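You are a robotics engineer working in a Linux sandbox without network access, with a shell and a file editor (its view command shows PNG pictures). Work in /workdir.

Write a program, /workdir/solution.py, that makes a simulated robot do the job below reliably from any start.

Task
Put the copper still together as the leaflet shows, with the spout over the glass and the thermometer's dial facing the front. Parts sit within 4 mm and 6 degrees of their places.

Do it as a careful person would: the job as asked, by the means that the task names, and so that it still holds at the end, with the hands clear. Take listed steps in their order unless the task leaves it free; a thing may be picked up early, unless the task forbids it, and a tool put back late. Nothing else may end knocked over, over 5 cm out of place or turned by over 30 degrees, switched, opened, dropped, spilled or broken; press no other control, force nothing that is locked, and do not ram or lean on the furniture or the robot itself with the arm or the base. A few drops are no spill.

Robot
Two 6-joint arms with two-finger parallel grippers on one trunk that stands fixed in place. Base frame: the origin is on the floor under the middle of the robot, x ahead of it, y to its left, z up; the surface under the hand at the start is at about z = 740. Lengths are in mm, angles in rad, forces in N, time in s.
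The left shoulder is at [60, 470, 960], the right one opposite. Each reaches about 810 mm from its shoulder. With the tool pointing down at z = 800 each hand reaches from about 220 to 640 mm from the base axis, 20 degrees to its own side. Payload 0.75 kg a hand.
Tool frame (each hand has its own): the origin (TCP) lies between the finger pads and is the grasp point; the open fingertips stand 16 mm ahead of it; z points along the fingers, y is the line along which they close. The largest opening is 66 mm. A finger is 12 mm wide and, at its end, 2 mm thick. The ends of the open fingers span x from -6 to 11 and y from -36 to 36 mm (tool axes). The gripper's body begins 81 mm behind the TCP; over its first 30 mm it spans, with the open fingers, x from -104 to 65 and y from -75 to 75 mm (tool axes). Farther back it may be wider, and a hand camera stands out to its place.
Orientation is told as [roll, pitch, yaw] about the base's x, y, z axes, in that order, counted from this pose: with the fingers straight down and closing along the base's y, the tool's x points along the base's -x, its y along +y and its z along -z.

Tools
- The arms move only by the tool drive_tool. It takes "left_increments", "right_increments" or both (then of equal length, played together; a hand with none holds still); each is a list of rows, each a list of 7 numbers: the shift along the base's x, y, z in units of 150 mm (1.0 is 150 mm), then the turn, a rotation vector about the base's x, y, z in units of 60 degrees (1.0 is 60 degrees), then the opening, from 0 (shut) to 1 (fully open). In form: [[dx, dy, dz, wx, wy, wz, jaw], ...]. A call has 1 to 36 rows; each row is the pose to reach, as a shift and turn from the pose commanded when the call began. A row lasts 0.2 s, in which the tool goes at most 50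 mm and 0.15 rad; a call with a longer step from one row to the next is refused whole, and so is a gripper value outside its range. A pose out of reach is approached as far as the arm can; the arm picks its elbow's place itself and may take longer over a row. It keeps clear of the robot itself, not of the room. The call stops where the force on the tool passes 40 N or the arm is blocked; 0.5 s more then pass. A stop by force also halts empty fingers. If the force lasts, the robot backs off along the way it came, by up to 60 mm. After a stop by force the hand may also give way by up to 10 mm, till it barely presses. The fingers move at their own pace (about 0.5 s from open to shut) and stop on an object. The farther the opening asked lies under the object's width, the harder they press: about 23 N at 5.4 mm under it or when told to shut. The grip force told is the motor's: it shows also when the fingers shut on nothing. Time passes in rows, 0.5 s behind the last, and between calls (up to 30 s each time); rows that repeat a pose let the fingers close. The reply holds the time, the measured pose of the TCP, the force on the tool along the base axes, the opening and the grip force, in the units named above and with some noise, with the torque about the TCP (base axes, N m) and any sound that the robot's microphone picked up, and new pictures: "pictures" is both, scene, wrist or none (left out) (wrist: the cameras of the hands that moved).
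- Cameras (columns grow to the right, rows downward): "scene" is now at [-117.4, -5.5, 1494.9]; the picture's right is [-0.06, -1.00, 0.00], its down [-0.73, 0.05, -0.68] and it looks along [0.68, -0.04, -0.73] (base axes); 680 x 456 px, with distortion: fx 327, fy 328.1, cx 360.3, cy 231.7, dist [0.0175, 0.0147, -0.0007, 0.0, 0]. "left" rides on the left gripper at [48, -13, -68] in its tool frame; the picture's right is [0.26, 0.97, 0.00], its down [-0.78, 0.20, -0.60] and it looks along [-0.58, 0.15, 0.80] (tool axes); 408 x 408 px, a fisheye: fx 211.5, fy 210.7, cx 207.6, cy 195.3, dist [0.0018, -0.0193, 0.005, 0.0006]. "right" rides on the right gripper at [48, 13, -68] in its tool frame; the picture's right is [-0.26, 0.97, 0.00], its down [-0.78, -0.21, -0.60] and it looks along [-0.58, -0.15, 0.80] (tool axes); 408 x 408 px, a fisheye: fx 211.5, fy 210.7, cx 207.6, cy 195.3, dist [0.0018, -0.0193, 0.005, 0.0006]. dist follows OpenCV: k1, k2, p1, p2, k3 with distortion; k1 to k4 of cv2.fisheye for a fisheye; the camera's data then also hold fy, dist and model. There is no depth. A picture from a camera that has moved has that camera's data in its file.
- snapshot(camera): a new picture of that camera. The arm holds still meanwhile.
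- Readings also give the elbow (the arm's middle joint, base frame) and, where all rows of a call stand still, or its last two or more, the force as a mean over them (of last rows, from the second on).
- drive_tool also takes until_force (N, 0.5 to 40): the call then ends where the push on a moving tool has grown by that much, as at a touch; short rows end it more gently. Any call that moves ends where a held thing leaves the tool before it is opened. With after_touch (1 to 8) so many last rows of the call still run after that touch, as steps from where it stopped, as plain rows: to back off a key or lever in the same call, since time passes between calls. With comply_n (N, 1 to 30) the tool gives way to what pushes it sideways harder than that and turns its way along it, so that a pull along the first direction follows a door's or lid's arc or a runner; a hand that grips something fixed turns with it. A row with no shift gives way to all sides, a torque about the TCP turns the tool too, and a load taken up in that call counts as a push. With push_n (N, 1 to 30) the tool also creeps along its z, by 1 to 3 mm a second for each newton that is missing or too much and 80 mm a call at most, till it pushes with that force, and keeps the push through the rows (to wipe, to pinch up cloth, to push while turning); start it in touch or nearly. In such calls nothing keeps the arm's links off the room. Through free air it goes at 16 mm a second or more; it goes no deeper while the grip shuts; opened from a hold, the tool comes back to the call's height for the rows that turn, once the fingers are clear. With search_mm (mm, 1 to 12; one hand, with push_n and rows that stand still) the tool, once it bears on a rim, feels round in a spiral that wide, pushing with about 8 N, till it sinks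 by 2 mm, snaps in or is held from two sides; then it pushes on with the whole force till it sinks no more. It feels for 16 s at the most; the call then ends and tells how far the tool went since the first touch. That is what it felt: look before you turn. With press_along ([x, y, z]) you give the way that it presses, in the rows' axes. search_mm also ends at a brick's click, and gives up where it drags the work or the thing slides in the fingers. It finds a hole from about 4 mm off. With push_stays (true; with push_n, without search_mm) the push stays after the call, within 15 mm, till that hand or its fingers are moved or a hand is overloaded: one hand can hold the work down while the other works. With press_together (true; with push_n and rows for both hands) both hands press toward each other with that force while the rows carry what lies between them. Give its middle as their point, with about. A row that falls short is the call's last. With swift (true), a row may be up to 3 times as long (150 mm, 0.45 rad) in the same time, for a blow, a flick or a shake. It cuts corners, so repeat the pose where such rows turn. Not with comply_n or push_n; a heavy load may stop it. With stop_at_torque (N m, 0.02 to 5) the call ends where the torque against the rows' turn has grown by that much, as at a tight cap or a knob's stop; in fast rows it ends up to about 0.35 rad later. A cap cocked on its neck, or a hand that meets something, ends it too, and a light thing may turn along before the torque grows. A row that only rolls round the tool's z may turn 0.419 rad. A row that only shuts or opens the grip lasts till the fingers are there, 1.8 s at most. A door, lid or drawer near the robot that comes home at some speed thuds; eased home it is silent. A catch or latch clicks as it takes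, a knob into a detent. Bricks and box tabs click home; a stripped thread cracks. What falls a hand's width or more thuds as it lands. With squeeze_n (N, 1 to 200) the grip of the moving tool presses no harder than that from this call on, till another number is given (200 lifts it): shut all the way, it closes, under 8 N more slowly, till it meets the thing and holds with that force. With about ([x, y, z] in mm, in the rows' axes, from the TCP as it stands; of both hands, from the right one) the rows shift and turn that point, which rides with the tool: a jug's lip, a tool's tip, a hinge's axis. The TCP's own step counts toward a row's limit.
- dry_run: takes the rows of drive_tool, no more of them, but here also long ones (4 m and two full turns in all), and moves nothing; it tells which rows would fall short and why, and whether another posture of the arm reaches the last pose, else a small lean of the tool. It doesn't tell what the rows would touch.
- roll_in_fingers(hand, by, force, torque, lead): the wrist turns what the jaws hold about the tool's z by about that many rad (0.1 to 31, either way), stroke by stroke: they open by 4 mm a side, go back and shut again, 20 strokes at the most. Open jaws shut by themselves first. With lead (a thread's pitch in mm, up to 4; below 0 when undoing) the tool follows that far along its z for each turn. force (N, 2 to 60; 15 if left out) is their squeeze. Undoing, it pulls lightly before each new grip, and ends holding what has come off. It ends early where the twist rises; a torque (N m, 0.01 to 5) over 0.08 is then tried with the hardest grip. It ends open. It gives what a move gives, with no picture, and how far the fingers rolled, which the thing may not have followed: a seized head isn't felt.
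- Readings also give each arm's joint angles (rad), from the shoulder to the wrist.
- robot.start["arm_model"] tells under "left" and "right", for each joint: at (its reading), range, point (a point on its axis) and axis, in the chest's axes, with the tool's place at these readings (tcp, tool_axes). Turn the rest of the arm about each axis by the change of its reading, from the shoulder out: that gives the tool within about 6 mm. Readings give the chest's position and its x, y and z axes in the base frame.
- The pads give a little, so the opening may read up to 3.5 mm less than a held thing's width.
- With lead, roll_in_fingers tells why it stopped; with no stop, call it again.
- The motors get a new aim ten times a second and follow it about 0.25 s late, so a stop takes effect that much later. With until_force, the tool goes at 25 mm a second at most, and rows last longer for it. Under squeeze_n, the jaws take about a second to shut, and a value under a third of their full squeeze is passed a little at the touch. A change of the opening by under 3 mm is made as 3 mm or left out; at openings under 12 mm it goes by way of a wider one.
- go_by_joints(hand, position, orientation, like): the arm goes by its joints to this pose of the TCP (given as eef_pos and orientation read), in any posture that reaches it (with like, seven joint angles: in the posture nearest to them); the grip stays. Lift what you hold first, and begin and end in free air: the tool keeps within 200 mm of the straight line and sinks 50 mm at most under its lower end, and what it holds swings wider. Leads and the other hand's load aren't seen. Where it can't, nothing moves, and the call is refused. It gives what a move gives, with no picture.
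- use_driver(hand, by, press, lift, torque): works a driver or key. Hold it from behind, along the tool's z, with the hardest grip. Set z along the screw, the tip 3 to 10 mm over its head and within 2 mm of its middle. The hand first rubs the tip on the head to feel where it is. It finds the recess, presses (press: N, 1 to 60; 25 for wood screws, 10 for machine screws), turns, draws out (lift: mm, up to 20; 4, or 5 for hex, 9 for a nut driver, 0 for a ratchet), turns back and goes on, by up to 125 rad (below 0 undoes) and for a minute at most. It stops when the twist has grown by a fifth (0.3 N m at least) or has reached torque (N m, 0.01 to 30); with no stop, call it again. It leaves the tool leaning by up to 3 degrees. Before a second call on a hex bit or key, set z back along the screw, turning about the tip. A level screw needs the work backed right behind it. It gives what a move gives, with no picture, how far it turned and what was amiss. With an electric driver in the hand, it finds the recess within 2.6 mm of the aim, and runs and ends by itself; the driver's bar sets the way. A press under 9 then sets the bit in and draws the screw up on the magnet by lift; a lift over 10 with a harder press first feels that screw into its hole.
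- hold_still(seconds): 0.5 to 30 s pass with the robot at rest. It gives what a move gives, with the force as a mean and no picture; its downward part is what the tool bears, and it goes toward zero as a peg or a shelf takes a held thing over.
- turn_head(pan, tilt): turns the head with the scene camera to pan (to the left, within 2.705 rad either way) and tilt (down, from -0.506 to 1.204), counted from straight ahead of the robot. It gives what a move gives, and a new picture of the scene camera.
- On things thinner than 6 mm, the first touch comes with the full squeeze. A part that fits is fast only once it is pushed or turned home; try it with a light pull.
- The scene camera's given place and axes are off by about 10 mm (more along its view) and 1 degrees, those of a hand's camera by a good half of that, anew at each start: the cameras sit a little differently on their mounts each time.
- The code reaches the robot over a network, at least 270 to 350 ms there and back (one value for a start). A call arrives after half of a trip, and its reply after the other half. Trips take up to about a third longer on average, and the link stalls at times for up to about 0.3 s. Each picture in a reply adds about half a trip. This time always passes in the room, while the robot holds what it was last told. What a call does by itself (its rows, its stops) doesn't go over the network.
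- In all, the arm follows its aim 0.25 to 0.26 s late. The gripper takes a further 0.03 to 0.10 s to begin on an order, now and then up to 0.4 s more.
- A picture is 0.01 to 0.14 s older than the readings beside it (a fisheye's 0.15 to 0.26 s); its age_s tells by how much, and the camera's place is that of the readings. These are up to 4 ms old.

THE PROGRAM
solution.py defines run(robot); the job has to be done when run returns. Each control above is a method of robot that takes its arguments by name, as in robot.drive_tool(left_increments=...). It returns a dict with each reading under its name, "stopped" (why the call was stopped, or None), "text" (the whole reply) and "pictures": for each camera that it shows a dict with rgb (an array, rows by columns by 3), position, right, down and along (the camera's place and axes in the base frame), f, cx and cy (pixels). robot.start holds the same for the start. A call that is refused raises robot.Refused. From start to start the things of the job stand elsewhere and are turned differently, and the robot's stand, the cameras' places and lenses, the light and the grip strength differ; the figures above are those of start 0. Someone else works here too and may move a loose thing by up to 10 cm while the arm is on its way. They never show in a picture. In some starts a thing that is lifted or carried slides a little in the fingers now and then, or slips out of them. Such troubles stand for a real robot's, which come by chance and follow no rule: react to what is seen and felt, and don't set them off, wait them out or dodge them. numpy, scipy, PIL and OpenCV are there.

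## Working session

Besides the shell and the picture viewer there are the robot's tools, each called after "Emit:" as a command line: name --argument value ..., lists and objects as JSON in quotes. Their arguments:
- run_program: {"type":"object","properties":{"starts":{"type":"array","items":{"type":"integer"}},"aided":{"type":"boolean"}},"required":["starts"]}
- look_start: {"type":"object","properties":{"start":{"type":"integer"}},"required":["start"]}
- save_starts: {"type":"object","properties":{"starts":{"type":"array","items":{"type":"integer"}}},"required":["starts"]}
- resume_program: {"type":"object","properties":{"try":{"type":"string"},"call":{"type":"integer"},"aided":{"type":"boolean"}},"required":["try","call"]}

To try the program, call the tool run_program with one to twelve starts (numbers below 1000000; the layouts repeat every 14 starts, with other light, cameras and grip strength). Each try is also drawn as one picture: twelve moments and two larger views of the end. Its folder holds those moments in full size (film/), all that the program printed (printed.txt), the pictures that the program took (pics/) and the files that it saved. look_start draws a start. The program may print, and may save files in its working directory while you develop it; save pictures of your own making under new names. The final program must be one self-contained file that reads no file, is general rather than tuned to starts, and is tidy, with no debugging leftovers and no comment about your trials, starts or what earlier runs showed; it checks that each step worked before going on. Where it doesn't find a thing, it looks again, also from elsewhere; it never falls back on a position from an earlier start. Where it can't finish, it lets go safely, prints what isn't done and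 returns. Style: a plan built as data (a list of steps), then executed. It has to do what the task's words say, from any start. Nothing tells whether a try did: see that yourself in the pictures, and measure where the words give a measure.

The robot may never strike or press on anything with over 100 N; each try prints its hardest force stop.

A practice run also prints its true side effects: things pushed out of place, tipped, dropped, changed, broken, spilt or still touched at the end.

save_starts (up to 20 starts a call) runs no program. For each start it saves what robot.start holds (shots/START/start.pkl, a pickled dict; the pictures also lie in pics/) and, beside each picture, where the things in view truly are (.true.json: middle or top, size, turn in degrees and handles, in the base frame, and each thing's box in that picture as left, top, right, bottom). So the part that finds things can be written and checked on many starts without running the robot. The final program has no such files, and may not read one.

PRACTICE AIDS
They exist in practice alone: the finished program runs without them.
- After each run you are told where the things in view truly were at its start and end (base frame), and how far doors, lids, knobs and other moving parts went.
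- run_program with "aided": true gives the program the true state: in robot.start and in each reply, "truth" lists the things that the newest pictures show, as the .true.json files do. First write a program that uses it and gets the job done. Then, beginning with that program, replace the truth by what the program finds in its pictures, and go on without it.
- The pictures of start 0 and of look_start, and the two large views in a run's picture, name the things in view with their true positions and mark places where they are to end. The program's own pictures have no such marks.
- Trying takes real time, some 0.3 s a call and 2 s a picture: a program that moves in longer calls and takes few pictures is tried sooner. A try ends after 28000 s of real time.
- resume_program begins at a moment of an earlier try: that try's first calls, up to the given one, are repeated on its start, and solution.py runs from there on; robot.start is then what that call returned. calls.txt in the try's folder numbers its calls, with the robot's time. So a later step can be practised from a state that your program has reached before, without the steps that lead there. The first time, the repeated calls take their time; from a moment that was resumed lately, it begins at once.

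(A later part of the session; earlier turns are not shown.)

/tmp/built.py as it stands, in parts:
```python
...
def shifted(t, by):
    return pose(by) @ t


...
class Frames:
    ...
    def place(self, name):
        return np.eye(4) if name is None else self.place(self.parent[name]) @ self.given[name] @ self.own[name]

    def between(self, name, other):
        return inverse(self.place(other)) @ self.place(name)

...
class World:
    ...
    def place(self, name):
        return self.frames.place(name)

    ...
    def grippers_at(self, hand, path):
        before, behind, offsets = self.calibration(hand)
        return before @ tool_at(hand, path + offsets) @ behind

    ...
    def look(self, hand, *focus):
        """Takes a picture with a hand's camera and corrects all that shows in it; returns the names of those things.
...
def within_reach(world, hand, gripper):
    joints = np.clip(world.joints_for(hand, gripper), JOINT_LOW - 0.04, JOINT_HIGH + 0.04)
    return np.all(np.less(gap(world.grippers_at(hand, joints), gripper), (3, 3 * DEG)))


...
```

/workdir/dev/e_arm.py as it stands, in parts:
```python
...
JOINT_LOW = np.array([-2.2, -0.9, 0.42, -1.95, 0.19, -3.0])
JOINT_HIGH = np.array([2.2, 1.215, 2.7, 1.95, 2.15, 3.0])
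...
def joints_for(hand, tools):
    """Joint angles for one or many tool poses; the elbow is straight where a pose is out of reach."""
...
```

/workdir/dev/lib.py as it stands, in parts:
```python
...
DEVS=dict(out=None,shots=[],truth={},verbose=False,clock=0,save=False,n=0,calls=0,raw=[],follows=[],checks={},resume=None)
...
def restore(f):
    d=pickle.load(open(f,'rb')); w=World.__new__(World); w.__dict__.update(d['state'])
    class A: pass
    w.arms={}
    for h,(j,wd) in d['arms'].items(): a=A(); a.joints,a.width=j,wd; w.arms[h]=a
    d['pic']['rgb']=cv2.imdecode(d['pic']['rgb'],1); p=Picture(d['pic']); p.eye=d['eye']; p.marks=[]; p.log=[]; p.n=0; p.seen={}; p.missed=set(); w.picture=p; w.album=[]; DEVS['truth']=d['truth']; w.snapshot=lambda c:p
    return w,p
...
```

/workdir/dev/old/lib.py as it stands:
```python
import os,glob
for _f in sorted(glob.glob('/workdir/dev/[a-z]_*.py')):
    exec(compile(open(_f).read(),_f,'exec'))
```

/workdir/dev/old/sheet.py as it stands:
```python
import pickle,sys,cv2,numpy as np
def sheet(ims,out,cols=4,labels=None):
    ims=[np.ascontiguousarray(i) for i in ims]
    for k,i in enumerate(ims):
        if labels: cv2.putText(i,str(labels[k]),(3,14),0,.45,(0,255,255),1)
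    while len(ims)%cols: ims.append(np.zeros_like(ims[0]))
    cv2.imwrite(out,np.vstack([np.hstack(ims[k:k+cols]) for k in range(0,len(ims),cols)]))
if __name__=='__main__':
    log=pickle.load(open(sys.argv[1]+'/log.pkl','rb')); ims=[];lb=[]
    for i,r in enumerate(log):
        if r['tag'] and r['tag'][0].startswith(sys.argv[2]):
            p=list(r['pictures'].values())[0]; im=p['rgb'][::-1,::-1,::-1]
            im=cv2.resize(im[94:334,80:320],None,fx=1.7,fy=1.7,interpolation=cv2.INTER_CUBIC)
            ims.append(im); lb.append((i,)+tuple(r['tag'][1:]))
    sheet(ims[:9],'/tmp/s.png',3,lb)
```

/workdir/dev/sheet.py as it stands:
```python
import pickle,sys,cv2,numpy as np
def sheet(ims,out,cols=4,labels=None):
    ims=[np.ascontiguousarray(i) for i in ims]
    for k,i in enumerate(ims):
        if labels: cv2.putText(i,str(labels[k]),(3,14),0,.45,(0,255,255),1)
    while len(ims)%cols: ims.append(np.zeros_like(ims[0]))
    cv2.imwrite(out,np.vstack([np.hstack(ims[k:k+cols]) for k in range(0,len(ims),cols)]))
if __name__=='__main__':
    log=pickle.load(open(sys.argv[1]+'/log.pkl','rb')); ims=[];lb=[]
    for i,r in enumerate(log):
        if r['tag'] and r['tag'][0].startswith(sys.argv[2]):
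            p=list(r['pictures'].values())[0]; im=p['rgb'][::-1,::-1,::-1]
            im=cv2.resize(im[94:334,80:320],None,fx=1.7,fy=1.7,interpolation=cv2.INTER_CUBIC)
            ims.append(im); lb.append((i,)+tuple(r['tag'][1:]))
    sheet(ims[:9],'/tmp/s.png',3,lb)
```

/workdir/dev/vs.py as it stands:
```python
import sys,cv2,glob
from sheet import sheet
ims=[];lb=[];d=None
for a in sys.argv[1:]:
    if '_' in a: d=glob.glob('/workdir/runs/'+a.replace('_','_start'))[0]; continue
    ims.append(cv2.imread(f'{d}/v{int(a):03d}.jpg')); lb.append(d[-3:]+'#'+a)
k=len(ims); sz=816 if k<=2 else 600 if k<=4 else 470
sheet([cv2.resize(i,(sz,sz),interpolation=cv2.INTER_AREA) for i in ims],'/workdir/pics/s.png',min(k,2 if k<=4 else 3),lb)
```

Emit:
run_program --starts '[150,151,152,153,154,155,156,157,158,159]'

```text
start 150: the program ran to its end; ended at 985 s after 447 calls; force stops 0; side effects: none; picture: runs/031_start150/film.png
truly, at the start (base frame, mm): still base middle [470.0, -5.0, 779.0], turned 0.0 degrees; spirit burner middle [349.0, 368.0, 758.0], turned 48.0 degrees; iron trivet middle [647.0, 315.0, 769.0], turned 52.0 degrees; copper pot middle [410.0, 225.0, 784.0], turned 147.0 degrees; onion head middle [618.0, 483.0, 779.0], turned 138.0 degrees; tasting glass middle [515.0, -407.0, 764.0], turned -67.0 degrees; cooling bucket middle [399.0, -286.0, 792.0], turned -12.0 degrees; swan neck pipe middle [594.0, -256.0, 799.0], turned -86.0 degrees; dial thermometer middle [650.0, -432.0, 746.0], turned -5.0 degrees
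truly, at the end (base frame, mm): still base middle [470.0, -5.0, 779.0], turned 0.0 degrees; iron trivet middle [386.0, -2.0, 777.0], turned -1.0 degrees; copper pot middle [385.0, -4.0, 842.0], turned 180.0 degrees; onion head middle [386.0, -4.0, 913.0], turned 98.0 degrees; tasting glass middle [602.0, -5.0, 780.0], turned -163.0 degrees; cooling bucket middle [547.0, -5.0, 864.0], turned -3.0 degrees; swan neck pipe middle [456.0, -3.0, 951.0], turned 0.0 degrees; dial thermometer middle [415.0, -3.0, 1011.0], turned 0.0 degrees

start 151: the program ran to its end; ended at 779 s after 352 calls; force stops 0; side effects: none; picture: runs/031_start151/film.png
truly, at the start (base frame, mm): still base middle [351.0, -121.0, 779.0], turned -76.0 degrees; spirit burner middle [514.0, 487.0, 758.0], turned -113.0 degrees; iron trivet middle [626.0, 106.0, 769.0], turned 35.0 degrees; copper pot middle [356.0, 269.0, 784.0], turned 166.0 degrees; onion head middle [510.0, 298.0, 779.0], turned -175.0 degrees; tasting glass middle [376.0, -435.0, 764.0], turned -107.0 degrees; cooling bucket middle [628.0, -50.0, 792.0], turned -10.0 degrees; swan neck pipe middle [611.0, -232.0, 799.0], turned -108.0 degrees; dial thermometer middle [524.0, -476.0, 753.0], turned -107.0 degrees; pipe holder middle [602.0, -258.0, 770.0], turned -108.0 degrees
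truly, at the end (base frame, mm): still base middle [351.0, -121.0, 779.0], turned -76.0 degrees; iron trivet middle [331.0, -41.0, 777.0], turned 164.0 degrees; copper pot middle [331.0, -38.0, 842.0], turned 104.0 degrees; onion head middle [331.0, -39.0, 913.0], turned -111.0 degrees; tasting glass middle [383.0, -248.0, 780.0], turned 73.0 degrees; cooling bucket middle [370.0, -195.0, 864.0], turned -78.0 degrees; swan neck pipe middle [349.0, -108.0, 951.0], turned -76.0 degrees; dial thermometer middle [340.0, -69.0, 1011.0], turned -76.0 degrees
While trying to put the trivet in its place: the trivet has slipped out of the fingers

start 152: the program ran to its end; ended at 2563 s after 566 calls; force stops 0; side effects: none; picture: runs/031_start152/film.png
truly, at the start (base frame, mm): still base middle [395.0, -114.0, 779.0], turned -59.0 degrees; spirit burner middle [449.0, 331.0, 758.0], turned 42.0 degrees; iron trivet middle [589.0, 178.0, 769.0], turned 26.0 degrees; copper pot middle [383.0, 198.0, 784.0], turned -14.0 degrees; onion head middle [613.0, 396.0, 779.0], turned 125.0 degrees; tasting glass middle [443.0, -387.0, 764.0], turned -40.0 degrees; cooling bucket middle [736.0, -341.0, 792.0], turned -62.0 degrees; swan neck pipe middle [593.0, -219.0, 799.0], turned -91.0 degrees; dial thermometer middle [660.0, -306.0, 746.0], turned -45.0 degrees; pipe holder middle [593.0, -246.0, 770.0], turned -91.0 degrees
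truly, at the end (base frame, mm): still base middle [395.0, -114.0, 779.0], turned -59.0 degrees; spirit burner middle [351.0, -42.0, 774.0], turned 84.0 degrees; iron trivet middle [347.0, -41.0, 777.0], turned 61.0 degrees; copper pot middle [350.0, -43.0, 842.0], turned 122.0 degrees; onion head middle [699.0, -87.0, 772.0], turned -82.0 degrees; tasting glass middle [464.0, -227.0, 780.0], turned -88.0 degrees; cooling bucket middle [433.0, -179.0, 864.0], turned -60.0 degrees; swan neck pipe middle [491.0, -93.0, 755.0], turned 95.0 degrees; dial thermometer middle [597.0, -79.0, 753.0], turned -66.0 degrees
While trying to put the thermometer in its place: the thermometer has slid in the fingers
While trying to put the thermometer in its place: the thermometer can't be set down in this grip
CRASH

start 153: the program ran to its end; ended at 709 s after 295 calls; force stops 0; side effects: none; picture: runs/031_start153/film.png
truly, at the start (base frame, mm): still base middle [346.0, -73.0, 779.0], turned -98.0 degrees; spirit burner middle [652.0, -91.0, 758.0], turned 1.0 degrees; iron trivet middle [618.0, 169.0, 769.0], turned -124.0 degrees; copper pot middle [329.0, 238.0, 784.0], turned -24.0 degrees; onion head middle [513.0, 339.0, 779.0], turned 95.0 degrees; tasting glass middle [457.0, -424.0, 764.0], turned -114.0 degrees; cooling bucket middle [311.0, -387.0, 792.0], turned 17.0 degrees; swan neck pipe middle [654.0, -253.0, 799.0], turned -104.0 degrees; dial thermometer middle [626.0, -415.0, 766.0], turned -131.0 degrees; pipe holder middle [647.0, -280.0, 770.0], turned -104.0 degrees
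truly, at the end (base frame, mm): still base middle [346.0, -73.0, 779.0], turned -98.0 degrees; iron trivet middle [360.0, 12.0, 777.0], turned -97.0 degrees; copper pot middle [357.0, 12.0, 842.0], turned 82.0 degrees; onion head middle [358.0, 12.0, 913.0], turned -23.0 degrees; tasting glass middle [328.0, -202.0, 780.0], turned -135.0 degrees; cooling bucket middle [336.0, -147.0, 864.0], turned -100.0 degrees; swan neck pipe middle [349.0, -58.0, 951.0], turned -97.0 degrees; dial thermometer middle [355.0, -19.0, 1011.0], turned -98.0 degrees

start 154: the program ran to its end; ended at 1291 s after 594 calls; force stops 0; side effects: none; picture: runs/031_start154/film.png
truly, at the start (base frame, mm): still base middle [359.0, -82.0, 779.0], turned 87.0 degrees; spirit burner middle [326.0, 295.0, 758.0], turned 93.0 degrees; iron trivet middle [711.0, 192.0, 769.0], turned -51.0 degrees; copper pot middle [454.0, 178.0, 784.0], turned 4.0 degrees; onion head middle [617.0, 353.0, 779.0], turned -132.0 degrees; tasting glass middle [383.0, -504.0, 764.0], turned 141.0 degrees; cooling bucket middle [442.0, -356.0, 792.0], turned -63.0 degrees; swan neck pipe middle [643.0, -277.0, 799.0], turned -85.0 degrees; dial thermometer middle [799.0, -394.0, 753.0], turned 160.0 degrees; pipe holder middle [645.0, -305.0, 770.0], turned -85.0 degrees; still leaflet middle [810.0, -116.0, 873.0], turned -87.0 degrees
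truly, at the end (base frame, mm): still base middle [359.0, -82.0, 779.0], turned 87.0 degrees; spirit burner middle [355.0, -166.0, 774.0], turned 177.0 degrees; iron trivet middle [355.0, -163.0, 777.0], turned -33.0 degrees; copper pot middle [354.0, -167.0, 842.0], turned -93.0 degrees; onion head middle [355.0, -167.0, 913.0], turned 83.0 degrees; tasting glass middle [367.0, 49.0, 780.0], turned 87.0 degrees; cooling bucket middle [364.0, -7.0, 864.0], turned 87.0 degrees; swan neck pipe middle [359.0, -98.0, 951.0], turned 87.0 degrees; dial thermometer middle [357.0, -138.0, 1011.0], turned 86.0 degrees
While trying to put the trivet in its place: the trivet has slipped out of the fingers

start 155: the program ran to its end; ended at 759 s after 318 calls; force stops 0; side effects: none; picture: runs/031_start155/film.png
truly, at the start (base frame, mm): still base middle [458.0, 39.0, 779.0], turned -27.0 degrees; spirit burner middle [593.0, 364.0, 758.0], turned 80.0 degrees; iron trivet middle [751.0, 336.0, 769.0], turned -134.0 degrees; copper pot middle [462.0, 324.0, 784.0], turned -177.0 degrees; onion head middle [564.0, 474.0, 779.0], turned -2.0 degrees; tasting glass middle [419.0, -256.0, 764.0], turned -95.0 degrees; cooling bucket middle [747.0, -346.0, 792.0], turned -67.0 degrees; swan neck pipe middle [614.0, -245.0, 799.0], turned -92.0 degrees; dial thermometer middle [609.0, -367.0, 778.0], turned -92.0 degrees
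truly, at the end (base frame, mm): still base middle [459.0, 39.0, 779.0], turned -27.0 degrees; iron trivet middle [386.0, 76.0, 777.0], turned -147.0 degrees; copper pot middle [384.0, 79.0, 842.0], turned -26.0 degrees; onion head middle [384.0, 80.0, 913.0], turned 61.0 degrees; tasting glass middle [576.0, -19.0, 780.0], turned -154.0 degrees; cooling bucket middle [526.0, 7.0, 864.0], turned -27.0 degrees; swan neck pipe middle [446.0, 48.0, 951.0], turned -27.0 degrees; dial thermometer middle [412.0, 66.0, 1011.0], turned -26.0 degrees

start 156: the program ran to its end; ended at 739 s after 310 calls; force stops 0; side effects: none; picture: runs/031_start156/film.png
truly, at the start (base frame, mm): still base middle [452.0, -56.0, 779.0], turned 0.0 degrees; spirit burner middle [623.0, 147.0, 758.0], turned 140.0 degrees; iron trivet middle [526.0, 309.0, 769.0], turned 143.0 degrees; copper pot middle [322.0, 326.0, 784.0], turned -116.0 degrees; onion head middle [725.0, 322.0, 779.0], turned -59.0 degrees; tasting glass middle [404.0, -383.0, 764.0], turned -124.0 degrees; cooling bucket middle [445.0, -262.0, 792.0], turned 70.0 degrees; swan neck pipe middle [635.0, -257.0, 799.0], turned -80.0 degrees; dial thermometer middle [706.0, -367.0, 766.0], turned -138.0 degrees
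truly, at the end (base frame, mm): still base middle [452.0, -57.0, 779.0], turned 1.0 degrees; iron trivet middle [364.0, -60.0, 777.0], turned 121.0 degrees; copper pot middle [368.0, -58.0, 842.0], turned 1.0 degrees; onion head middle [368.0, -59.0, 913.0], turned -77.0 degrees; tasting glass middle [584.0, -55.0, 780.0], turned 148.0 degrees; cooling bucket middle [527.0, -56.0, 864.0], turned 1.0 degrees; swan neck pipe middle [438.0, -57.0, 951.0], turned 1.0 degrees; dial thermometer middle [398.0, -58.0, 1011.0], turned 1.0 degrees

start 157: the program ran to its end; ended at 896 s after 358 calls; force stops 0; side effects: none; picture: runs/031_start157/film.png
truly, at the start (base frame, mm): still base middle [481.0, 89.0, 779.0], turned 161.0 degrees; spirit burner middle [552.0, 271.0, 758.0], turned -162.0 degrees; iron trivet middle [581.0, 391.0, 769.0], turned 95.0 degrees; copper pot middle [315.0, 359.0, 784.0], turned -61.0 degrees; onion head middle [756.0, 501.0, 779.0], turned 84.0 degrees; tasting glass middle [500.0, -302.0, 764.0], turned -58.0 degrees; cooling bucket middle [457.0, -133.0, 792.0], turned 96.0 degrees; swan neck pipe middle [613.0, -203.0, 799.0], turned -93.0 degrees; dial thermometer middle [597.0, -479.0, 753.0], turned 87.0 degrees; pipe holder middle [612.0, -230.0, 770.0], turned -93.0 degrees
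truly, at the end (base frame, mm): still base middle [481.0, 89.0, 779.0], turned 161.0 degrees; spirit burner middle [562.0, 60.0, 774.0], turned 39.0 degrees; iron trivet middle [560.0, 57.0, 777.0], turned 161.0 degrees; copper pot middle [561.0, 60.0, 842.0], turned 161.0 degrees; onion head middle [562.0, 60.0, 913.0], turned 36.0 degrees; tasting glass middle [358.0, 132.0, 780.0], turned -178.0 degrees; cooling bucket middle [411.0, 114.0, 864.0], turned 161.0 degrees; swan neck pipe middle [497.0, 84.0, 951.0], turned 160.0 degrees; dial thermometer middle [535.0, 71.0, 1011.0], turned 161.0 degrees

start 158: the program ran to its end; ended at 960 s after 423 calls; force stops 0; side effects: none; picture: runs/031_start158/film.png
truly, at the start (base frame, mm): still base middle [446.0, -23.0, 779.0], turned 174.0 degrees; spirit burner middle [780.0, 299.0, 758.0], turned -91.0 degrees; iron trivet middle [656.0, 232.0, 769.0], turned -97.0 degrees; copper pot middle [482.0, 225.0, 784.0], turned -13.0 degrees; onion head middle [517.0, 395.0, 779.0], turned -128.0 degrees; tasting glass middle [539.0, -379.0, 764.0], turned -66.0 degrees; cooling bucket middle [516.0, -262.0, 792.0], turned 109.0 degrees; swan neck pipe middle [657.0, -292.0, 799.0], turned -92.0 degrees; dial thermometer middle [610.0, -480.0, 746.0], turned -95.0 degrees; pipe holder middle [656.0, -320.0, 770.0], turned -92.0 degrees
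truly, at the end (base frame, mm): still base middle [446.0, -23.0, 779.0], turned 174.0 degrees; spirit burner middle [531.0, -32.0, 774.0], turned -146.0 degrees; iron trivet middle [532.0, -29.0, 777.0], turned -66.0 degrees; copper pot middle [529.0, -32.0, 842.0], turned -6.0 degrees; onion head middle [529.0, -33.0, 913.0], turned -91.0 degrees; tasting glass middle [316.0, -10.0, 780.0], turned 9.0 degrees; cooling bucket middle [369.0, -15.0, 864.0], turned 174.0 degrees; swan neck pipe middle [459.0, -26.0, 951.0], turned 174.0 degrees; dial thermometer middle [498.0, -31.0, 1011.0], turned 174.0 degrees

start 159: the program ran to its end; ended at 679 s after 288 calls; force stops 0; side effects: none; picture: runs/031_start159/film.png
truly, at the start (base frame, mm): still base middle [338.0, 20.0, 779.0], turned 90.0 degrees; spirit burner middle [432.0, 481.0, 758.0], turned -16.0 degrees; iron trivet middle [646.0, 229.0, 769.0], turned -7.0 degrees; copper pot middle [457.0, 272.0, 784.0], turned -2.0 degrees; onion head middle [630.0, 454.0, 779.0], turned 133.0 degrees; tasting glass middle [457.0, -381.0, 764.0], turned 151.0 degrees; cooling bucket middle [348.0, -241.0, 792.0], turned 67.0 degrees; swan neck pipe middle [629.0, -219.0, 799.0], turned -72.0 degrees; dial thermometer middle [667.0, -335.0, 778.0], turned -72.0 degrees; pipe holder middle [638.0, -245.0, 770.0], turned -72.0 degrees
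truly, at the end (base frame, mm): still base middle [338.0, 20.0, 779.0], turned 90.0 degrees; spirit burner middle [338.0, -64.0, 774.0], turned -177.0 degrees; iron trivet middle [337.0, -61.0, 777.0], turned -30.0 degrees; copper pot middle [337.0, -65.0, 842.0], turned -90.0 degrees; onion head middle [337.0, -64.0, 913.0], turned 74.0 degrees; tasting glass middle [339.0, 152.0, 780.0], turned 55.0 degrees; cooling bucket middle [339.0, 96.0, 864.0], turned 89.0 degrees; swan neck pipe middle [338.0, 6.0, 951.0], turned 89.0 degrees; dial thermometer middle [338.0, -34.0, 1011.0], turned 90.0 degrees
```

```bash
cd /workdir/runs; grep -nE "^STEP|HITCH|plan |CRASH|Error|opened|released|  to (base|None|holder)" 031_start152/out.txt | cut -c1-200 | tail -50; tail -12 031_start152/out.txt | cut -c1-200
```

```text
83:  to base [-85.    0.    8.2] 120
89:    opened 
91:    released 
93:STEP c120 t341 put the pot in its place unsure: []
95:  plan pot: left cost 0.1 of 0.1 (direct 0.1) width 52.6 swivel 0 tilt 8
104:  to base [-85.   0.  58.] 0
110:    opened 
112:    released 
114:STEP c139 t378 put the head in its place unsure: []
116:  plan head: left cost 1.5 of 1.5 (direct 1.5) width 21 swivel 0 tilt 16
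125:  to base [-85.   0. 134.] -10
133:    opened 
135:    released 
137:STEP c160 t420 put the glass in its place unsure: []
139:  plan glass: right cost 0.0 of 0.0 (direct 0.0) width 39.0 swivel 0 tilt 0
148:  to base [131.3   0.   16.3] 10
154:    opened 
156:    released 
158:STEP c180 t467 put the bucket in its place unsure: []
160:  plan bucket: right cost 0.9 of 0.9 (direct 0.9) width 21.2 swivel 0 tilt 32
171:  to base [55.1  0.  72.6] 0
177:    opened 
179:    released 
181:STEP c202 t508 put the pipe in its place unsure: []
183:  plan pipe: right cost 1.2 of 1.2 (direct 1.2) width 13.3 swivel 0 tilt 16
192:  to base [-15.   0. 164.] 0
200:    opened 
202:    released 
205:STEP c224 t545 put the thermometer in its place unsure: []
207:  plan thermometer: right cost 16.5 of 16.5 (direct inf) width 33.4 swivel 0 tilt 12
220:  to None [ 440.  -388.4  746.1] 180
229:    opened 
232:    released 
233:STEP c246 t610 put the thermometer in its place unsure: []
235:  plan thermometer: right cost 7.1 of 7.1 (direct 7.1) width 33.4 swivel 0 tilt 28
251:  to base [-55.   0. 280.] 0
270:    opened 
273:    released 
274:STEP c275 t676 put the thermometer in its place unsure: ['thermometer']
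281:  plan twist thermometer: left cost 0.4 width 11.4 from -4 to 0
297:    opened 
299:    released 
300:STEP c303 t743 put the thermometer in its place unsure: ['thermometer']
307:  plan twist thermometer: left cost 0.4 width 11.4 from 2 to 0
329:HITCH the thermometer has slid in the fingers
330:STEP c330 t801 put the thermometer in its place unsure: []
331:HITCH the thermometer can't be set down in this grip
332:STEP c330 t801 put the thermometer in its place unsure: ['thermometer']
619:    if time.time()-DEVS['t0']>DEVS['cap'] or os.path.exists('/workdir/dev/ABORT'): raise RuntimeError('dev time cap')
621:RuntimeError: dev time cap
    ~~~~~~~~~~~^^^^^^^^^^^^^^^^^^^^^^^^^^^^^^^^^^^^^^
  File "/workdir/dev/j_act.py", line 32, in follow
    done = arm.follow(path, speed, free)
  File "/workdir/dev/e_arm.py", line 110, in follow
    done = self.drive([*rows, tool_at(self.hand, aims[-1])], **options)
  File "/workdir/dev/e_arm.py", line 129, in drive
    reply = self.robot.drive_tool(**{f"{self.hand}_increments": steps}, **options)
  File "/workdir/dev/lib.py", line 93, in f
    if time.time()-DEVS['t0']>DEVS['cap'] or os.path.exists('/workdir/dev/ABORT'): raise RuntimeError('dev time cap')
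                                                                                   ^^^^^^^^^^^^^^^^^^^^^^^^^^^^^^^^^^
RuntimeError: dev time cap
END clock 2562.7 real 3310 cpu 1041
```

View /workdir/runs/031_start152/film.png

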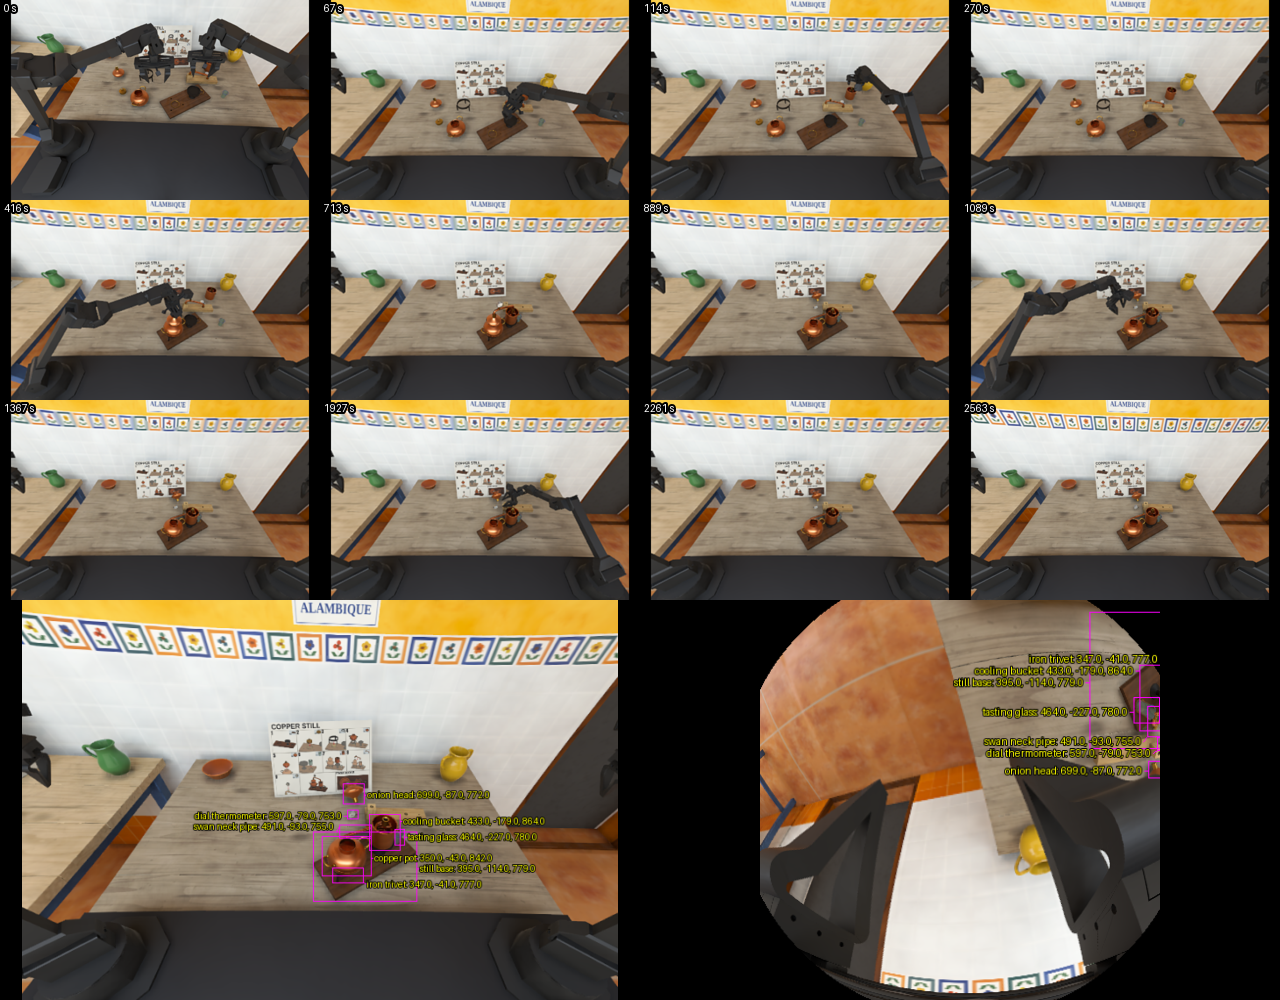

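```bash
cd /workdir/runs; sed -n 251,350p 031_start152/out.txt | sed -E 's/(hold|buck|glas|triv|burn|HOLD!|BUCK!|GLAS!|TRIV!) [0-9.]+\/[0-9.]+~?(v-?[0-9]+)? //g' | cut -c1-170
```

```text
  to base [-55.   0. 280.] 0
      dial marks 0.140 size 2.14 side -1.0 odds 21.0 
   #104 c261 r ther 0.71/0.2v11 pipe 0.83/0.6v3 thermometer -
      dial marks 0.142 size 2.14 side -1.0 odds 22.5 
   #105 c263 r ther 0.71/0.2v7 pipe 0.80/0.8v10 thermometer -
    to 19 [0. 0. 0.] off [ 1.9  0.6 14.4] [-0.3, 0.4, 2.4] 
      dial marks 0.144 size 2.14 side -1.0 odds 24.0 
   #106 c265 r ther 0.74/0.2v11 pipe 0.81/0.7v9 thermometer -
    to 19 [0. 0. 0.] off [-1.1 -0.4 21. ] [3.6, 5.4, -1.2] 
      dial marks 0.142 size 2.14 side -1.0 odds 25.5 
   #107 c267 r ther 0.74/0.2v4 pipe 0.87/0.3v13 head 0.75/0.5 thermometer -
    to 7 [0. 0. 0.] off [ 0.1 -0.1  5.9] [0.3, 1.4, 2.1] 
      dial marks 0.143 size 2.13 side -1.0 odds 27.0 
   #108 c269 r ther 0.74/0.1v1 pipe 0.85/0.9v13 head 0.72/0.5 thermometer -
    to -3.0 [0. 0. 0.] off [-0.1 -0.1 -0.4] [0.2, -1.1, 6.7] 
      dial marks 0.141 size 2.13 side -1.0 odds 28.5 
   #109 c272 r ther 0.73/0.3v2 pipe 0.86/0.5v15 head 0.73/0.5 thermometer -
    to -1.0 0.0 off [-0.   0.1 -0.4] [-0.8, -4.1, 1.1] 
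    ease 0.15 -0.4 
    opened 
      dial marks 0.125 size 1.25 side -1.0 odds 30.0 
   #110 c275 r righ 0.89/0.2 pipe 0.86/0.2v13 ther 0.72/1.2v-1 head 0.73/0.5 thermometer -
    released 
STEP c275 t676 put the thermometer in its place unsure: ['thermometer']
   #111 c279 l left 0.89/0.5 pipe 0.56/0.5v5 base 0.79/0.2 pot 0.43/0.1~v0 head 0.39/0.3 ther 0.76/2.6v0 thermometer -
    confirm thermometer: seen True moved 2.9 6.1 settled True -
      dial marks 0.101 size 0.79 side -1.0 odds 31.0 
   #112 c283 r righ 0.92/0.8 pipe 0.82/0.5v5 base 0.53/0.5 pot 0.67/0.5v28 head 0.74/0.4 ther 0.73/0.8v0 thermometer -
    confirm thermometer: seen True moved 0.3 0.7 settled True -
  check thermometer 2.2 -0.6 mm tilt 4.4 turn -3.7 
  plan twist thermometer: left cost 0.4 width 11.4 from -4 to 0
   #113 c287 l left 0.75/0.5 pipe 0.63/0.6v6 base 0.69/0.4 pot 0.55/0.5~v-2 head 0.41/0.7 ther 0.67/0.7v0 thermometer -
    approach 28: off 48.3 mm 0.3 deg [  2.    0.4 -48.3]
   #114 c289 l left 0.77/0.5 pipe 0.52/0.4v5 base 0.68/0.2 ther 0.72/0.8v0 pot 0.49/0.1~v-1 head 0.50/0.6 thermometer -
    approach 0: off 26.7 mm 0.8 deg [  1.    0.6 -26.6]
   #115 c291 l left 0.78/0.5 pipe 0.48/0.6v14 base 0.69/0.2 ther 0.70/0.8v0 head 0.53/0.7 pot 0.54/0.1v1 thermometer -
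    approach 0: off 0.9 mm 0.6 deg [-0.3 -0.8 -0.3]
    closed: width 10.8 of 11.4, grip off [-3.   0.   0.1  0.2 -0.5 -0.5]
   #116 c293 l ther 0.79/1.0v0 pipe 0.46/0.8v9 base 0.68/0.2 head 0.54/0.5 pot 0.61/0.1v2 thermometer -
   #117 c295 l ther 0.77/0.6v0 pipe 0.66/1.5v18 base 0.75/0.5 pot 0.45/0.0~v1 head 0.49/0.6 thermometer -
   #118 c298 l ther 0.78/1.0v0 pipe 0.61/0.9v14 base 0.66/0.2 pot 0.40/0.0~v1 head 0.55/0.7 thermometer -
    to -1.0 0.0 off [ 0.7 -0.5 -0.4] [0.2, -1.2, 4.6] 
    ease 0.83 -0.4 
   #119 c300 l ther 0.76/0.7v0 pipe 0.57/0.4v13 base 0.69/0.1 pot 0.48/0.2v1 head 0.54/0.5 thermometer -
    to -1.0 0.0 off [-0.4  0.4  0.1] [6.4, -11.6, 2.5] 
    ease 0.59 0.1 
    opened 
   #120 c303 l left 0.77/0.4 pipe 0.45/0.4v10 base 0.69/0.2 ther 0.62/0.9v0 pot 0.57/0.3v1 head 0.52/0.4 thermometer -
    released 
STEP c303 t743 put the thermometer in its place unsure: ['thermometer']
   #121 c306 l left 0.93/0.5 pipe 0.47/0.3v6 base 0.72/0.1 pot 0.65/0.2v1 head 0.41/0.3 ther 0.75/0.9v0 thermometer -
    confirm thermometer: seen True moved 1.2 1.9 settled True -
      dial marks 0.092 size 0.70 side -1.0 odds 31.9 
   #122 c309 r righ 0.88/0.8 pipe 0.77/0.5v3 base 0.66/1.0 pot 0.64/0.4v27 head 0.55/0.5 ther 0.62/2.8v-0 thermometer -
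    confirm thermometer: seen True moved 3.1 5.7 settled True -
  check thermometer 1.9 -1.2 mm tilt 3.9 turn 1.8 
  plan twist thermometer: left cost 0.4 width 11.4 from 2 to 0
   #123 c313 l left 0.83/0.4 base 0.69/0.2 pipe 0.52/0.1v8 pot 0.63/0.3v2 head 0.38/0.3 ther 0.73/1.3v0 thermometer -
    approach 28: off 55.3 mm 0.7 deg [  0.7   2.2 -55.3]
   #124 c315 l left 0.83/0.5 pipe 0.57/0.4v8 base 0.73/0.2 pot 0.63/0.1v2 ther 0.70/1.3v0 head 0.50/0.5 thermometer -
    approach 0: off 27.2 mm 0.7 deg [ -1.3  -1.  -27.2]
   #125 c317 l left 0.84/0.4 pipe 0.57/0.7v10 base 0.66/0.2 ther 0.67/1.0v0 pot 0.63/0.1v3 head 0.56/0.4 thermometer -
    approach 0: off 2.6 mm 0.4 deg [ 0.9  2.4 -0.3]
   #126 c319 l left 0.81/0.4 pipe 0.58/0.4v15 base 0.71/0.3 ther 0.69/1.1v0 pot 0.52/0.1~v-1 head 0.55/0.2 thermometer -
    approach 0: off 2.3 mm 0.3 deg [ 1.6 -0.8  1.4]
    closed: width 10.8 of 11.4, grip off [1.1 0.  1.6 0.1 0.1 0.2]
   #127 c321 l ther 0.77/0.6v0 pipe 0.47/1.0v10 base 0.70/0.1 pot 0.49/0.1~v-0 head 0.54/0.1 thermometer -
   #128 c323 l ther 0.76/0.6v0 pipe 0.59/1.2v15 base 0.70/0.3 pot 0.58/0.1v2 head 0.50/0.2 thermometer -
   #129 c326 l ther 0.72/1.0v0 pipe 0.56/0.7v7 base 0.69/0.1 pot 0.58/0.1~v0 head 0.53/0.3 thermometer -
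    to -1.0 0.0 off [0.4 1.3 0.1] [-6.7, 10.6, 0.6] 
    ease 1.32 0.1 
      jump thermometer 0.65 1.5 -> 0.73 [ 0.4  0.1  1.1 -0.5 -0.  -0. ]
   #130 c328 l ther 0.73/0.3v0 pipe 0.43/0.8v5 base 0.71/0.2 pot 0.75/0.3v5 head 0.49/0.2 thermometer -
    to -1.0 0.0 off [-0.8  0.5 -0.1] [-1.9, 3.4, 0.3] 
    ease 0.99 -0.1 
   #131 c330 l ther 0.74/0.6v0 pipe 0.56/0.9v11 base 0.73/0.4 pot 0.69/0.3~v2 head 0.49/0.2 thermometer -
    to -1.0 0.0 off [-0.7  1.  -0.3] [-5.0, 9.8, 1.1] 
    ease 1.26 -0.3 
HITCH the thermometer has slid in the fingers
STEP c330 t801 put the thermometer in its place unsure: []
HITCH the thermometer can't be set down in this grip
STEP c330 t801 put the thermometer in its place unsure: ['thermometer']
   #132 c331 l ther 0.73/0.7v0 pipe 0.59/0.4v10 base 0.70/0.1 pot 0.69/0.2~v1 head 0.52/0.2 thermometer -
SOUND 332 ['heard: thud']
   #133 c338 r righ 0.77/0.9 PIPE! 0.05/1.1 base 0.72/0.6 pot 0.55/1.1~v2 HEAD! 0.00/0.0 base -
    confirm base: seen True moved 0.2 0.2 settled True -
   #134 c341 l left 0.79/0.5 PIPE! 0.14/1.8 base 0.81/0.2 pot 0.77/0.5v1 HEAD! 0.09/0.5 base -
    confirm base: seen True moved 0.1 0.0 settled True -
   #135 c344 r righ 0.91/0.8 PIPE! 0.10/1.5 base 0.72/0.7 pot 0.55/0.7v14 HEAD! 0.04/0.2 head -
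    confirm head: seen False moved 0.2 0.0 settled False -
   #136 c347 l left 0.67/0.7 base 0.78/0.4 PIPE! 0.04/1.9 pot 0.63/0.8v27 HEAD! 0.01/0.1 head -
    confirm head: seen False moved 0.1 0.0 settled False -
   #137 c349 l left 0.78/0.3 base 0.76/0.4 PIPE! 0.11/1.6 pot 0.65/0.8v29 hold 0.86/0.6
   #138 c351 s base 0.78/0.4 pot 0.64/1.0v7 head 0.54/0.7 head -
   #139 c353 l left 0.95/0.5 head -
    confirm head: seen True moved 20.4 10.4 settled True -
   #140 c355 l left 0.94/0.4 HEAD! 0.15/0.9 head -
    confirm head: seen True moved 53.1 20.8 settled True -
   #141 c358 l left 0.90/0.5 HEAD! 0.01/0.9 head -
    confirm head: seen False moved 0.0 0.0 settled False -
```

```bash
cd /workdir/dev; cat > t78.py <<'E'
from lib import *
import sys
DEVS['out']=sys.stdout
d='/workdir/runs/031_start152'
w,p=restore(f'{d}/w131.pkl'); w.look('left','thermometer','base','pipe')
st=PLAN[-2].goals[0]
g=shifted(st.place(w),-1*UP)@w.frames.between('left','thermometer')
print('gap',gap(w.place('left'),g), within_reach(w,'left',g))
print(w.arms['left'].joints, w.joints_for('left',g), JOINT_LOW,JOINT_HIGH)
print(gap(w.grippers_at('left',w.joints_for('left',g)),g))
print(w.place('left'))
E
python t78.py 2>&1 | tail -12; sed -n '330,334p' ../runs/031_start152/calls.txt | cut -c1-900; cat e_arm.py | sed -n 1,162p
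```

```text
   #0 c0 l ther 0.74/0.6v0 pipe 0.56/0.9v11 base 0.73/0.4 buck 0.62/0.5~v0 pot 0.69/0.3~v2 hold 0.68/0.1 head 0.49/0.2 thermometer -
gap (np.float64(1.6389758895980404), np.float64(0.04518070665637646)) False
[-1.   0.8  0.4  0.   1.6  0. ] [-1.   0.9  0.2 -0.   1.7  0. ] [-2.2 -0.9  0.4 -1.9  0.2 -3. ] [2.2 1.2 2.7 1.9 2.1 3. ]
(np.float64(7.845957163314985), np.float64(2.2401357260902137e-07))
[[  -0.5    0.9    0.2  367.9]
 [   0.8    0.5   -0.3  -56. ]
 [  -0.4   -0.    -0.9 1026.9]
 [   0.     0.     0.     1. ]]
330 801.5 s snapshot
331 819.0 s snapshot
332 841.7 s drive_tool
333 848.8 s drive_tool
334 850.3 s drive_tool


# ---------------------------------------------------------------- arms

SHOULDER = {"left": np.array([60.0, 470.0, 960.0]), "right": np.array([60.0, -470.0, 960.0])}
JOINTS = (((0, 0, 0), 2), ((0, 0, 0), 1), ((60, 0, 300), 1), ((0, 0, 300), 2), ((0, 0, 0), 1), ((0, 0, 0), 2))
UPPER_ARM, CRANK, FOREARM, WRIST_TO_TCP = np.hypot(60, 300), np.arctan2(60, 300), 300.0, 199.7
LIMB_RADIUS = 48.0
JOINT_LOW = np.array([-2.2, -0.9, 0.42, -1.95, 0.19, -3.0])
JOINT_HIGH = np.array([2.2, 1.215, 2.7, 1.95, 2.15, 3.0])
JOINT_PLAY = np.array([3.1, 21.4, 8.3, 3.2, 5.6, 3.5]) * 1e-3  # how far friction keeps a joint behind its aim
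JOINT_SAG = np.array([0, 16, 17, 35, 21, 0]) * 1e-6  # how far weight bends it for each mm of the hand's lever
JOINT_NOISE = np.array([1.0, 2.2, 3.5, 1.8, 2.5, 2.0]) * 1e-3  # scatter of where it comes to rest
JOINT_STEP = np.array([0.6, 2, 1, 1, 1, 1]) * 1e-3  # smaller moves don't count as a change of direction
TOUCH = 9.0  # an upward force that friction alone doesn't give
FINGERS_DOWN = np.diag([-1.0, 1.0, -1.0])


def link(k, angles):
    offset, axis = JOINTS[k]
    t, (a, b) = np.zeros((*np.shape(angles), 4, 4)) + pose(offset), (2, 0) if axis == 1 else (0, 1)
    t[..., a, a] = t[..., b, b] = np.cos(angles)
    t[..., b, a], t[..., a, b] = np.sin(angles), -np.sin(angles)
    return t


def tool_at(hand, joints):
    t = pose(SHOULDER[hand])
    for k in range(6):
        t = t @ link(k, joints[..., k])
    return t @ pose((0, 0, WRIST_TO_TCP))


def limbs_at(hand, joints):
    """Points along the middle of the arm, from halfway up to the elbow out to the wrist."""
    upper = pose(SHOULDER[hand]) @ link(0, joints[:, 0]) @ link(1, joints[:, 1])
    return np.concatenate([carry_all(upper, np.linspace((30, 0, 150), JOINTS[2][0], 4)),
                           carry_all(upper @ link(2, joints[:, 2]), np.linspace((0, 0, 40), JOINTS[3][0], 7))], 1)


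def joints_for(hand, tools):
    """Joint angles for one or many tool poses; the elbow is straight where a pose is out of reach."""
    x, y, z = np.moveaxis(tools[..., :3, 3] - WRIST_TO_TCP * tools[..., :3, 2] - SHOULDER[hand], -1, 0)
    cos = np.clip((x * x + y * y + z * z - UPPER_ARM ** 2 - FOREARM ** 2) / (2 * UPPER_ARM * FOREARM), -1, 1)
    bend, waist = np.arccos(cos), np.arctan2(y, x)
    lean = np.arctan2(np.hypot(x, y), z) - np.arctan2(FOREARM * np.sin(bend), UPPER_ARM + FOREARM * cos)
    c, s, cp, sp = np.cos(waist), np.sin(waist), np.cos(lean + bend), np.sin(lean + bend)
    forearm = np.stack([c * cp, s * cp, -sp, -s, c, 0 * c, c * sp, s * sp, cp], -1).reshape(*c.shape, 3, 3)
    m = forearm @ tools[..., :3, :3]
    return np.stack([waist, lean - CRANK, bend + CRANK, np.arctan2(m[..., 1, 2], m[..., 0, 2]),
                     np.arccos(np.clip(m[..., 2, 2], -1, 1)), np.arctan2(m[..., 2, 1], -m[..., 2, 0])], -1)


def strain(joints, margin=0.0):
    """Grows as joints come near their ends, and is infinite within the margin of them."""
    room = np.minimum(joints - JOINT_LOW, JOINT_HIGH - joints)
    cost = np.sum(np.maximum(1 - room / (0.3, 0.12, 0.4, 0.6, 0.35, 0.3), 0) ** 2, -1)
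    return np.where(room.min(-1) > margin, cost, np.inf)


def stray(a, b):
    """How one or many poses `b` differ from `a`: the shift in the base's axes and the turn in the tool's."""
    return np.concatenate([b[..., :3, 3] - a[:3, 3], rot_log(a[:3, :3].T @ b[..., :3, :3])], -1)


def jacobian(hand, joints):
    return stray(tool_at(hand, joints), tool_at(hand, joints + 1e-4 * np.eye(6))).T / 1e-4


class Arm:
    """Drives one arm along joint paths, making up for the lag that friction and weight give each joint."""

    def __init__(self, robot, hand):
        self.robot, self.hand, self.opening = robot, hand, MAX_OPENING
        self.read(robot.start)
        self.play, self.sides = JOINT_PLAY.copy(), np.zeros(6)
        self.aim = tool_at(hand, self.aim_for(self.joints))
        self.doubt = np.diag(np.r_[np.zeros(6), 0.12 * JOINT_PLAY] ** 2)  # covariance of the aim and of each joint's play
        self.doubt[:6, :6] = variance(4, 1)

    def read(self, reply):
        roll, pitch, yaw = reply[f"{self.hand}_orientation"]
        self.tool = pose(reply[f"{self.hand}_eef_pos"], rot_z(yaw) @ rot_y(pitch) @ rot_x(roll) @ FINGERS_DOWN)
        self.joints, self.width = joints_for(self.hand, self.tool), reply[f"{self.hand}_width"]
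        self.overstretched = reply[f"{self.hand}_joint angles"][3] < CRANK
        self.propped = reply[f"{self.hand}_contact_force"][2] > TOUCH
        self.reply = reply  # DEV

    def aim_for(self, joints):
        """What the joints have to be told so as to come to rest at these angles."""
        levers = -jacobian(self.hand, joints)[2]
        lag = self.sides * self.play - JOINT_SAG * levers
        lag[1] += 16e-6 * self.sides[1] * (levers[1] - 500) - 0.0147 * np.sin(joints[1] + CRANK) - 0.0076
        return joints + lag

    def forget_aim(self):
        self.aim = self.tool
        self.doubt[:6, :6] += variance(12, 2)

    def follow(self, path, speed=30.0, free=True, **options):
        """Goes through the joint angles of `path` at `speed` mm a row; tells whether nothing stopped it."""
        if self.overstretched:
            self.bend_elbow()
        start, aims, paces = self.joints, [joints_for(self.hand, self.aim)], []
        for last, joints in zip([start, *path], path):
            self.sides = np.where(np.abs(joints - last) > JOINT_STEP, np.sign(joints - last), self.sides)
            aims += [self.aim_for(last), self.aim_for(joints)]
            paces += [40.0, speed]
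        rows = [row for a, b, pace in zip(aims, aims[1:], paces) for row in self.rows_between(a, b, pace)]
        done = self.drive([*rows, tool_at(self.hand, aims[-1])], **options)
        dev_follow(self, start, path, aims, None, done, free)  # DEV
        if done and free and not self.propped:
            self.learn(self.joints - start, path[-1] - last)
        return done

    def rows_between(self, a, b, pace):
        marks = tool_at(self.hand, np.linspace(a, b, 7))
        far, turn = 6 * np.max([gap(*pair) for pair in zip(marks, marks[1:])], 0)
        count = np.ceil(max(far / pace, max(turn, np.abs(b - a).max()) / min(pace / 200, 0.13)) - 0.03)
        return tool_at(self.hand, np.linspace(a, b, int(count) + 1)[1:])

    def drive(self, rows, **options):
        while rows:
            turns = [gap(self.aim, row)[1] for row in rows[:36]]
            count = next((k for k, turn in enumerate(turns) if turn > 2.8), len(turns))
            steps = [[*map(float, (row[:3, 3] - self.aim[:3, 3]) / 150),
                      *map(float, rot_log(row[:3, :3] @ self.aim[:3, :3].T) / (60 * DEG)),
                      float(self.opening / MAX_OPENING)] for row in rows[:count]]
            reply = self.robot.drive_tool(**{f"{self.hand}_increments": steps}, **options)
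            self.read(reply)
            self.aim, rows = rows[count - 1], rows[count:]
            if reply["stopped"] or "out of reach" in reply["text"]:
                note("STOP", self.hand, reply["stopped"], [t for t in reply["text"].split("\n") if "reach" in t])  # DEV
                self.forget_aim()
                return False
        return True

    def learn(self, way, last_leg):
        """Corrects the tracked aim and each joint's play from where the joints came to rest."""
        far = np.abs(way).max()
        sliding = np.where(far > 0.3, np.abs(last_leg) > 0.02, way * self.sides > 0.003)
        noise = np.where(sliding, JOINT_NOISE * (1 + min(far, 0.5)), self.play)
        lever = jacobian(self.hand, self.joints)
        rows = np.c_[np.eye(6), -lever * self.sides * sliding]
        self.doubt[:6, :6] += variance(0.2 + min(far, 1), 0.03 + 0.1 * min(far, 1))
        gain = self.doubt @ rows.T @ np.linalg.inv(rows @ self.doubt @ rows.T + lever * noise ** 2 @ lever.T + variance(0.5, 0.17))
        step = gain @ stray(self.aim, tool_at(self.hand, self.aim_for(self.joints)))
        self.doubt -= gain @ rows @ self.doubt
        self.aim = pose(self.aim[:3, 3] + step[:3], self.aim[:3, :3] @ rot_exp(step[3:6]))
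        self.play = np.clip(self.play + step[6:], 0.4 * JOINT_PLAY, 1.6 * JOINT_PLAY)

    def bend_elbow(self):
        """Brings the elbow back when it has swung through straight."""
        roll, pitch, yaw = Rotation.from_matrix(self.tool[:3, :3] @ FINGERS_DOWN).as_euler("xyz")
        self.read(self.robot.go_by_joints(hand=self.hand, position=self.tool[:3, 3].tolist(), orientation=[roll, pitch, yaw],
                                          like=np.insert(self.joints, 2, 0).tolist()))
        self.forget_aim()

    def set_jaws(self, opening, squeeze=FULL_SQUEEZE):
        self.opening = np.clip(opening, 0, MAX_OPENING)
        self.drive([self.aim] * 2, squeeze_n=squeeze)
        self.doubt[2, 2] += 1.5 ** 2
```

```bash
cd /workdir/runs; sed -n 350,620p 031_start152/out.txt | grep -E "confirm|HITCH|STEP|poll" | cut -c1-90 | uniq -c | head -70; cd ../dev; python vs.py 031_152 138 139 140 141 142 143 >/dev/null 2>&1
```

```text
      1     confirm head: seen False moved 0.0 0.0 settled False -
      1     confirm head: seen True moved 53.3 31.3 settled True -
      1     confirm head: seen True moved 17.6 9.7 settled True -
      1     confirm head: seen True moved 51.2 20.3 settled True -
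      1     confirm head: seen False moved 0.0 0.0 settled False -
      1     confirm head: seen True moved 56.5 37.0 settled True -
      1     confirm head: seen True moved 42.9 62.3 settled True -
      1     confirm head: seen True moved 58.2 24.8 settled True -
      4     confirm head: seen False moved 0.0 0.0 settled False -
      1     confirm head: seen True moved 3.3 6.6 settled True -
      2     confirm pipe: seen False moved 0.0 0.0 settled False -
      1     confirm pipe: seen True moved 1.6 0.5 settled True -
      1       poll 1 views 32/24 -
      1     confirm thermometer: seen True moved 100.3 63.0 settled False -
      1       poll 2 views 59/46 -
      1     confirm thermometer: seen True moved 0.2 0.8 settled False -
      1       poll 3 views 58/46 -
      1     confirm thermometer: seen True moved 181.1 98.5 settled False -
      1       poll 4 views 0/0 -
      1     confirm thermometer: seen False moved 0.0 0.0 settled False -
      1       poll 1 views 18/16 -
      1       poll 2 views 45/28 -
      1     confirm thermometer: seen True moved 0.8 2.5 settled False -
      1       poll 3 views 76/48 -
      1     confirm thermometer: seen True moved 0.4 0.9 settled False -
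      1       poll 4 views 102/67 -
      1     confirm thermometer: seen True moved 0.2 1.9 settled False -
      1       poll 5 views 104/66 -
      1     confirm thermometer: seen True moved 178.7 90.4 settled False -
      1       poll 6 views -2/0 -
      1     confirm thermometer: seen True moved 182.5 72.1 settled False -
      1       poll 1 views 27/24 -
      1       poll 2 views 8/6 -
      1     confirm thermometer: seen True moved 178.8 146.1 settled False -
      1       poll 3 views 13/13 -
      1     confirm thermometer: seen True moved 106.6 110.8 settled False -
      1       poll 4 views 39/38 -
      1     confirm thermometer: seen True moved 1.1 126.3 settled False -
      1       poll 5 views 62/50 -
      1     confirm thermometer: seen True moved 0.8 125.7 settled False -
      1       poll 6 views 65/53 -
      1     confirm thermometer: seen True moved 0.7 1.2 settled False -
      1       poll 6 views 75/58 -
      1     confirm thermometer: seen True moved 0.1 0.3 settled False -
      1       poll 6 views 117/79 -
      1     confirm thermometer: seen True moved 0.2 1.0 settled False -
      1       poll 6 views 136/86 -
      1     confirm thermometer: seen True moved 0.3 0.5 settled False -
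      1       poll 1 views 15/12 -
      1       poll 2 views 48/32 -
      1     confirm thermometer: seen True moved 0.9 1.2 settled False -
      1       poll 3 views 79/50 -
      1     confirm thermometer: seen True moved 0.2 0.3 settled False -
      1       poll 4 views 99/72 -
      1     confirm thermometer: seen True moved 0.1 0.2 settled False -
      1       poll 5 views 106/73 -
      1     confirm thermometer: seen True moved 0.3 1.0 settled False -
      1       poll 6 views 139/99 -
      1     confirm thermometer: seen True moved 0.7 2.4 settled False -
      1       poll 6 views 135/102 -
      1     confirm thermometer: seen True moved 0.2 0.6 settled False -
      1       poll 6 views 141/106 -
      1     confirm thermometer: seen True moved 0.3 0.6 settled False -
      1       poll 6 views 145/99 -
      1     confirm thermometer: seen True moved 0.1 0.6 settled False -
      1       poll 1 views -4/0 -
      1       poll 1 views 18/11 -
      1       poll 2 views 47/33 -
      1     confirm thermometer: seen True moved 0.8 0.6 settled False -
      1       poll 3 views 72/55 -
```

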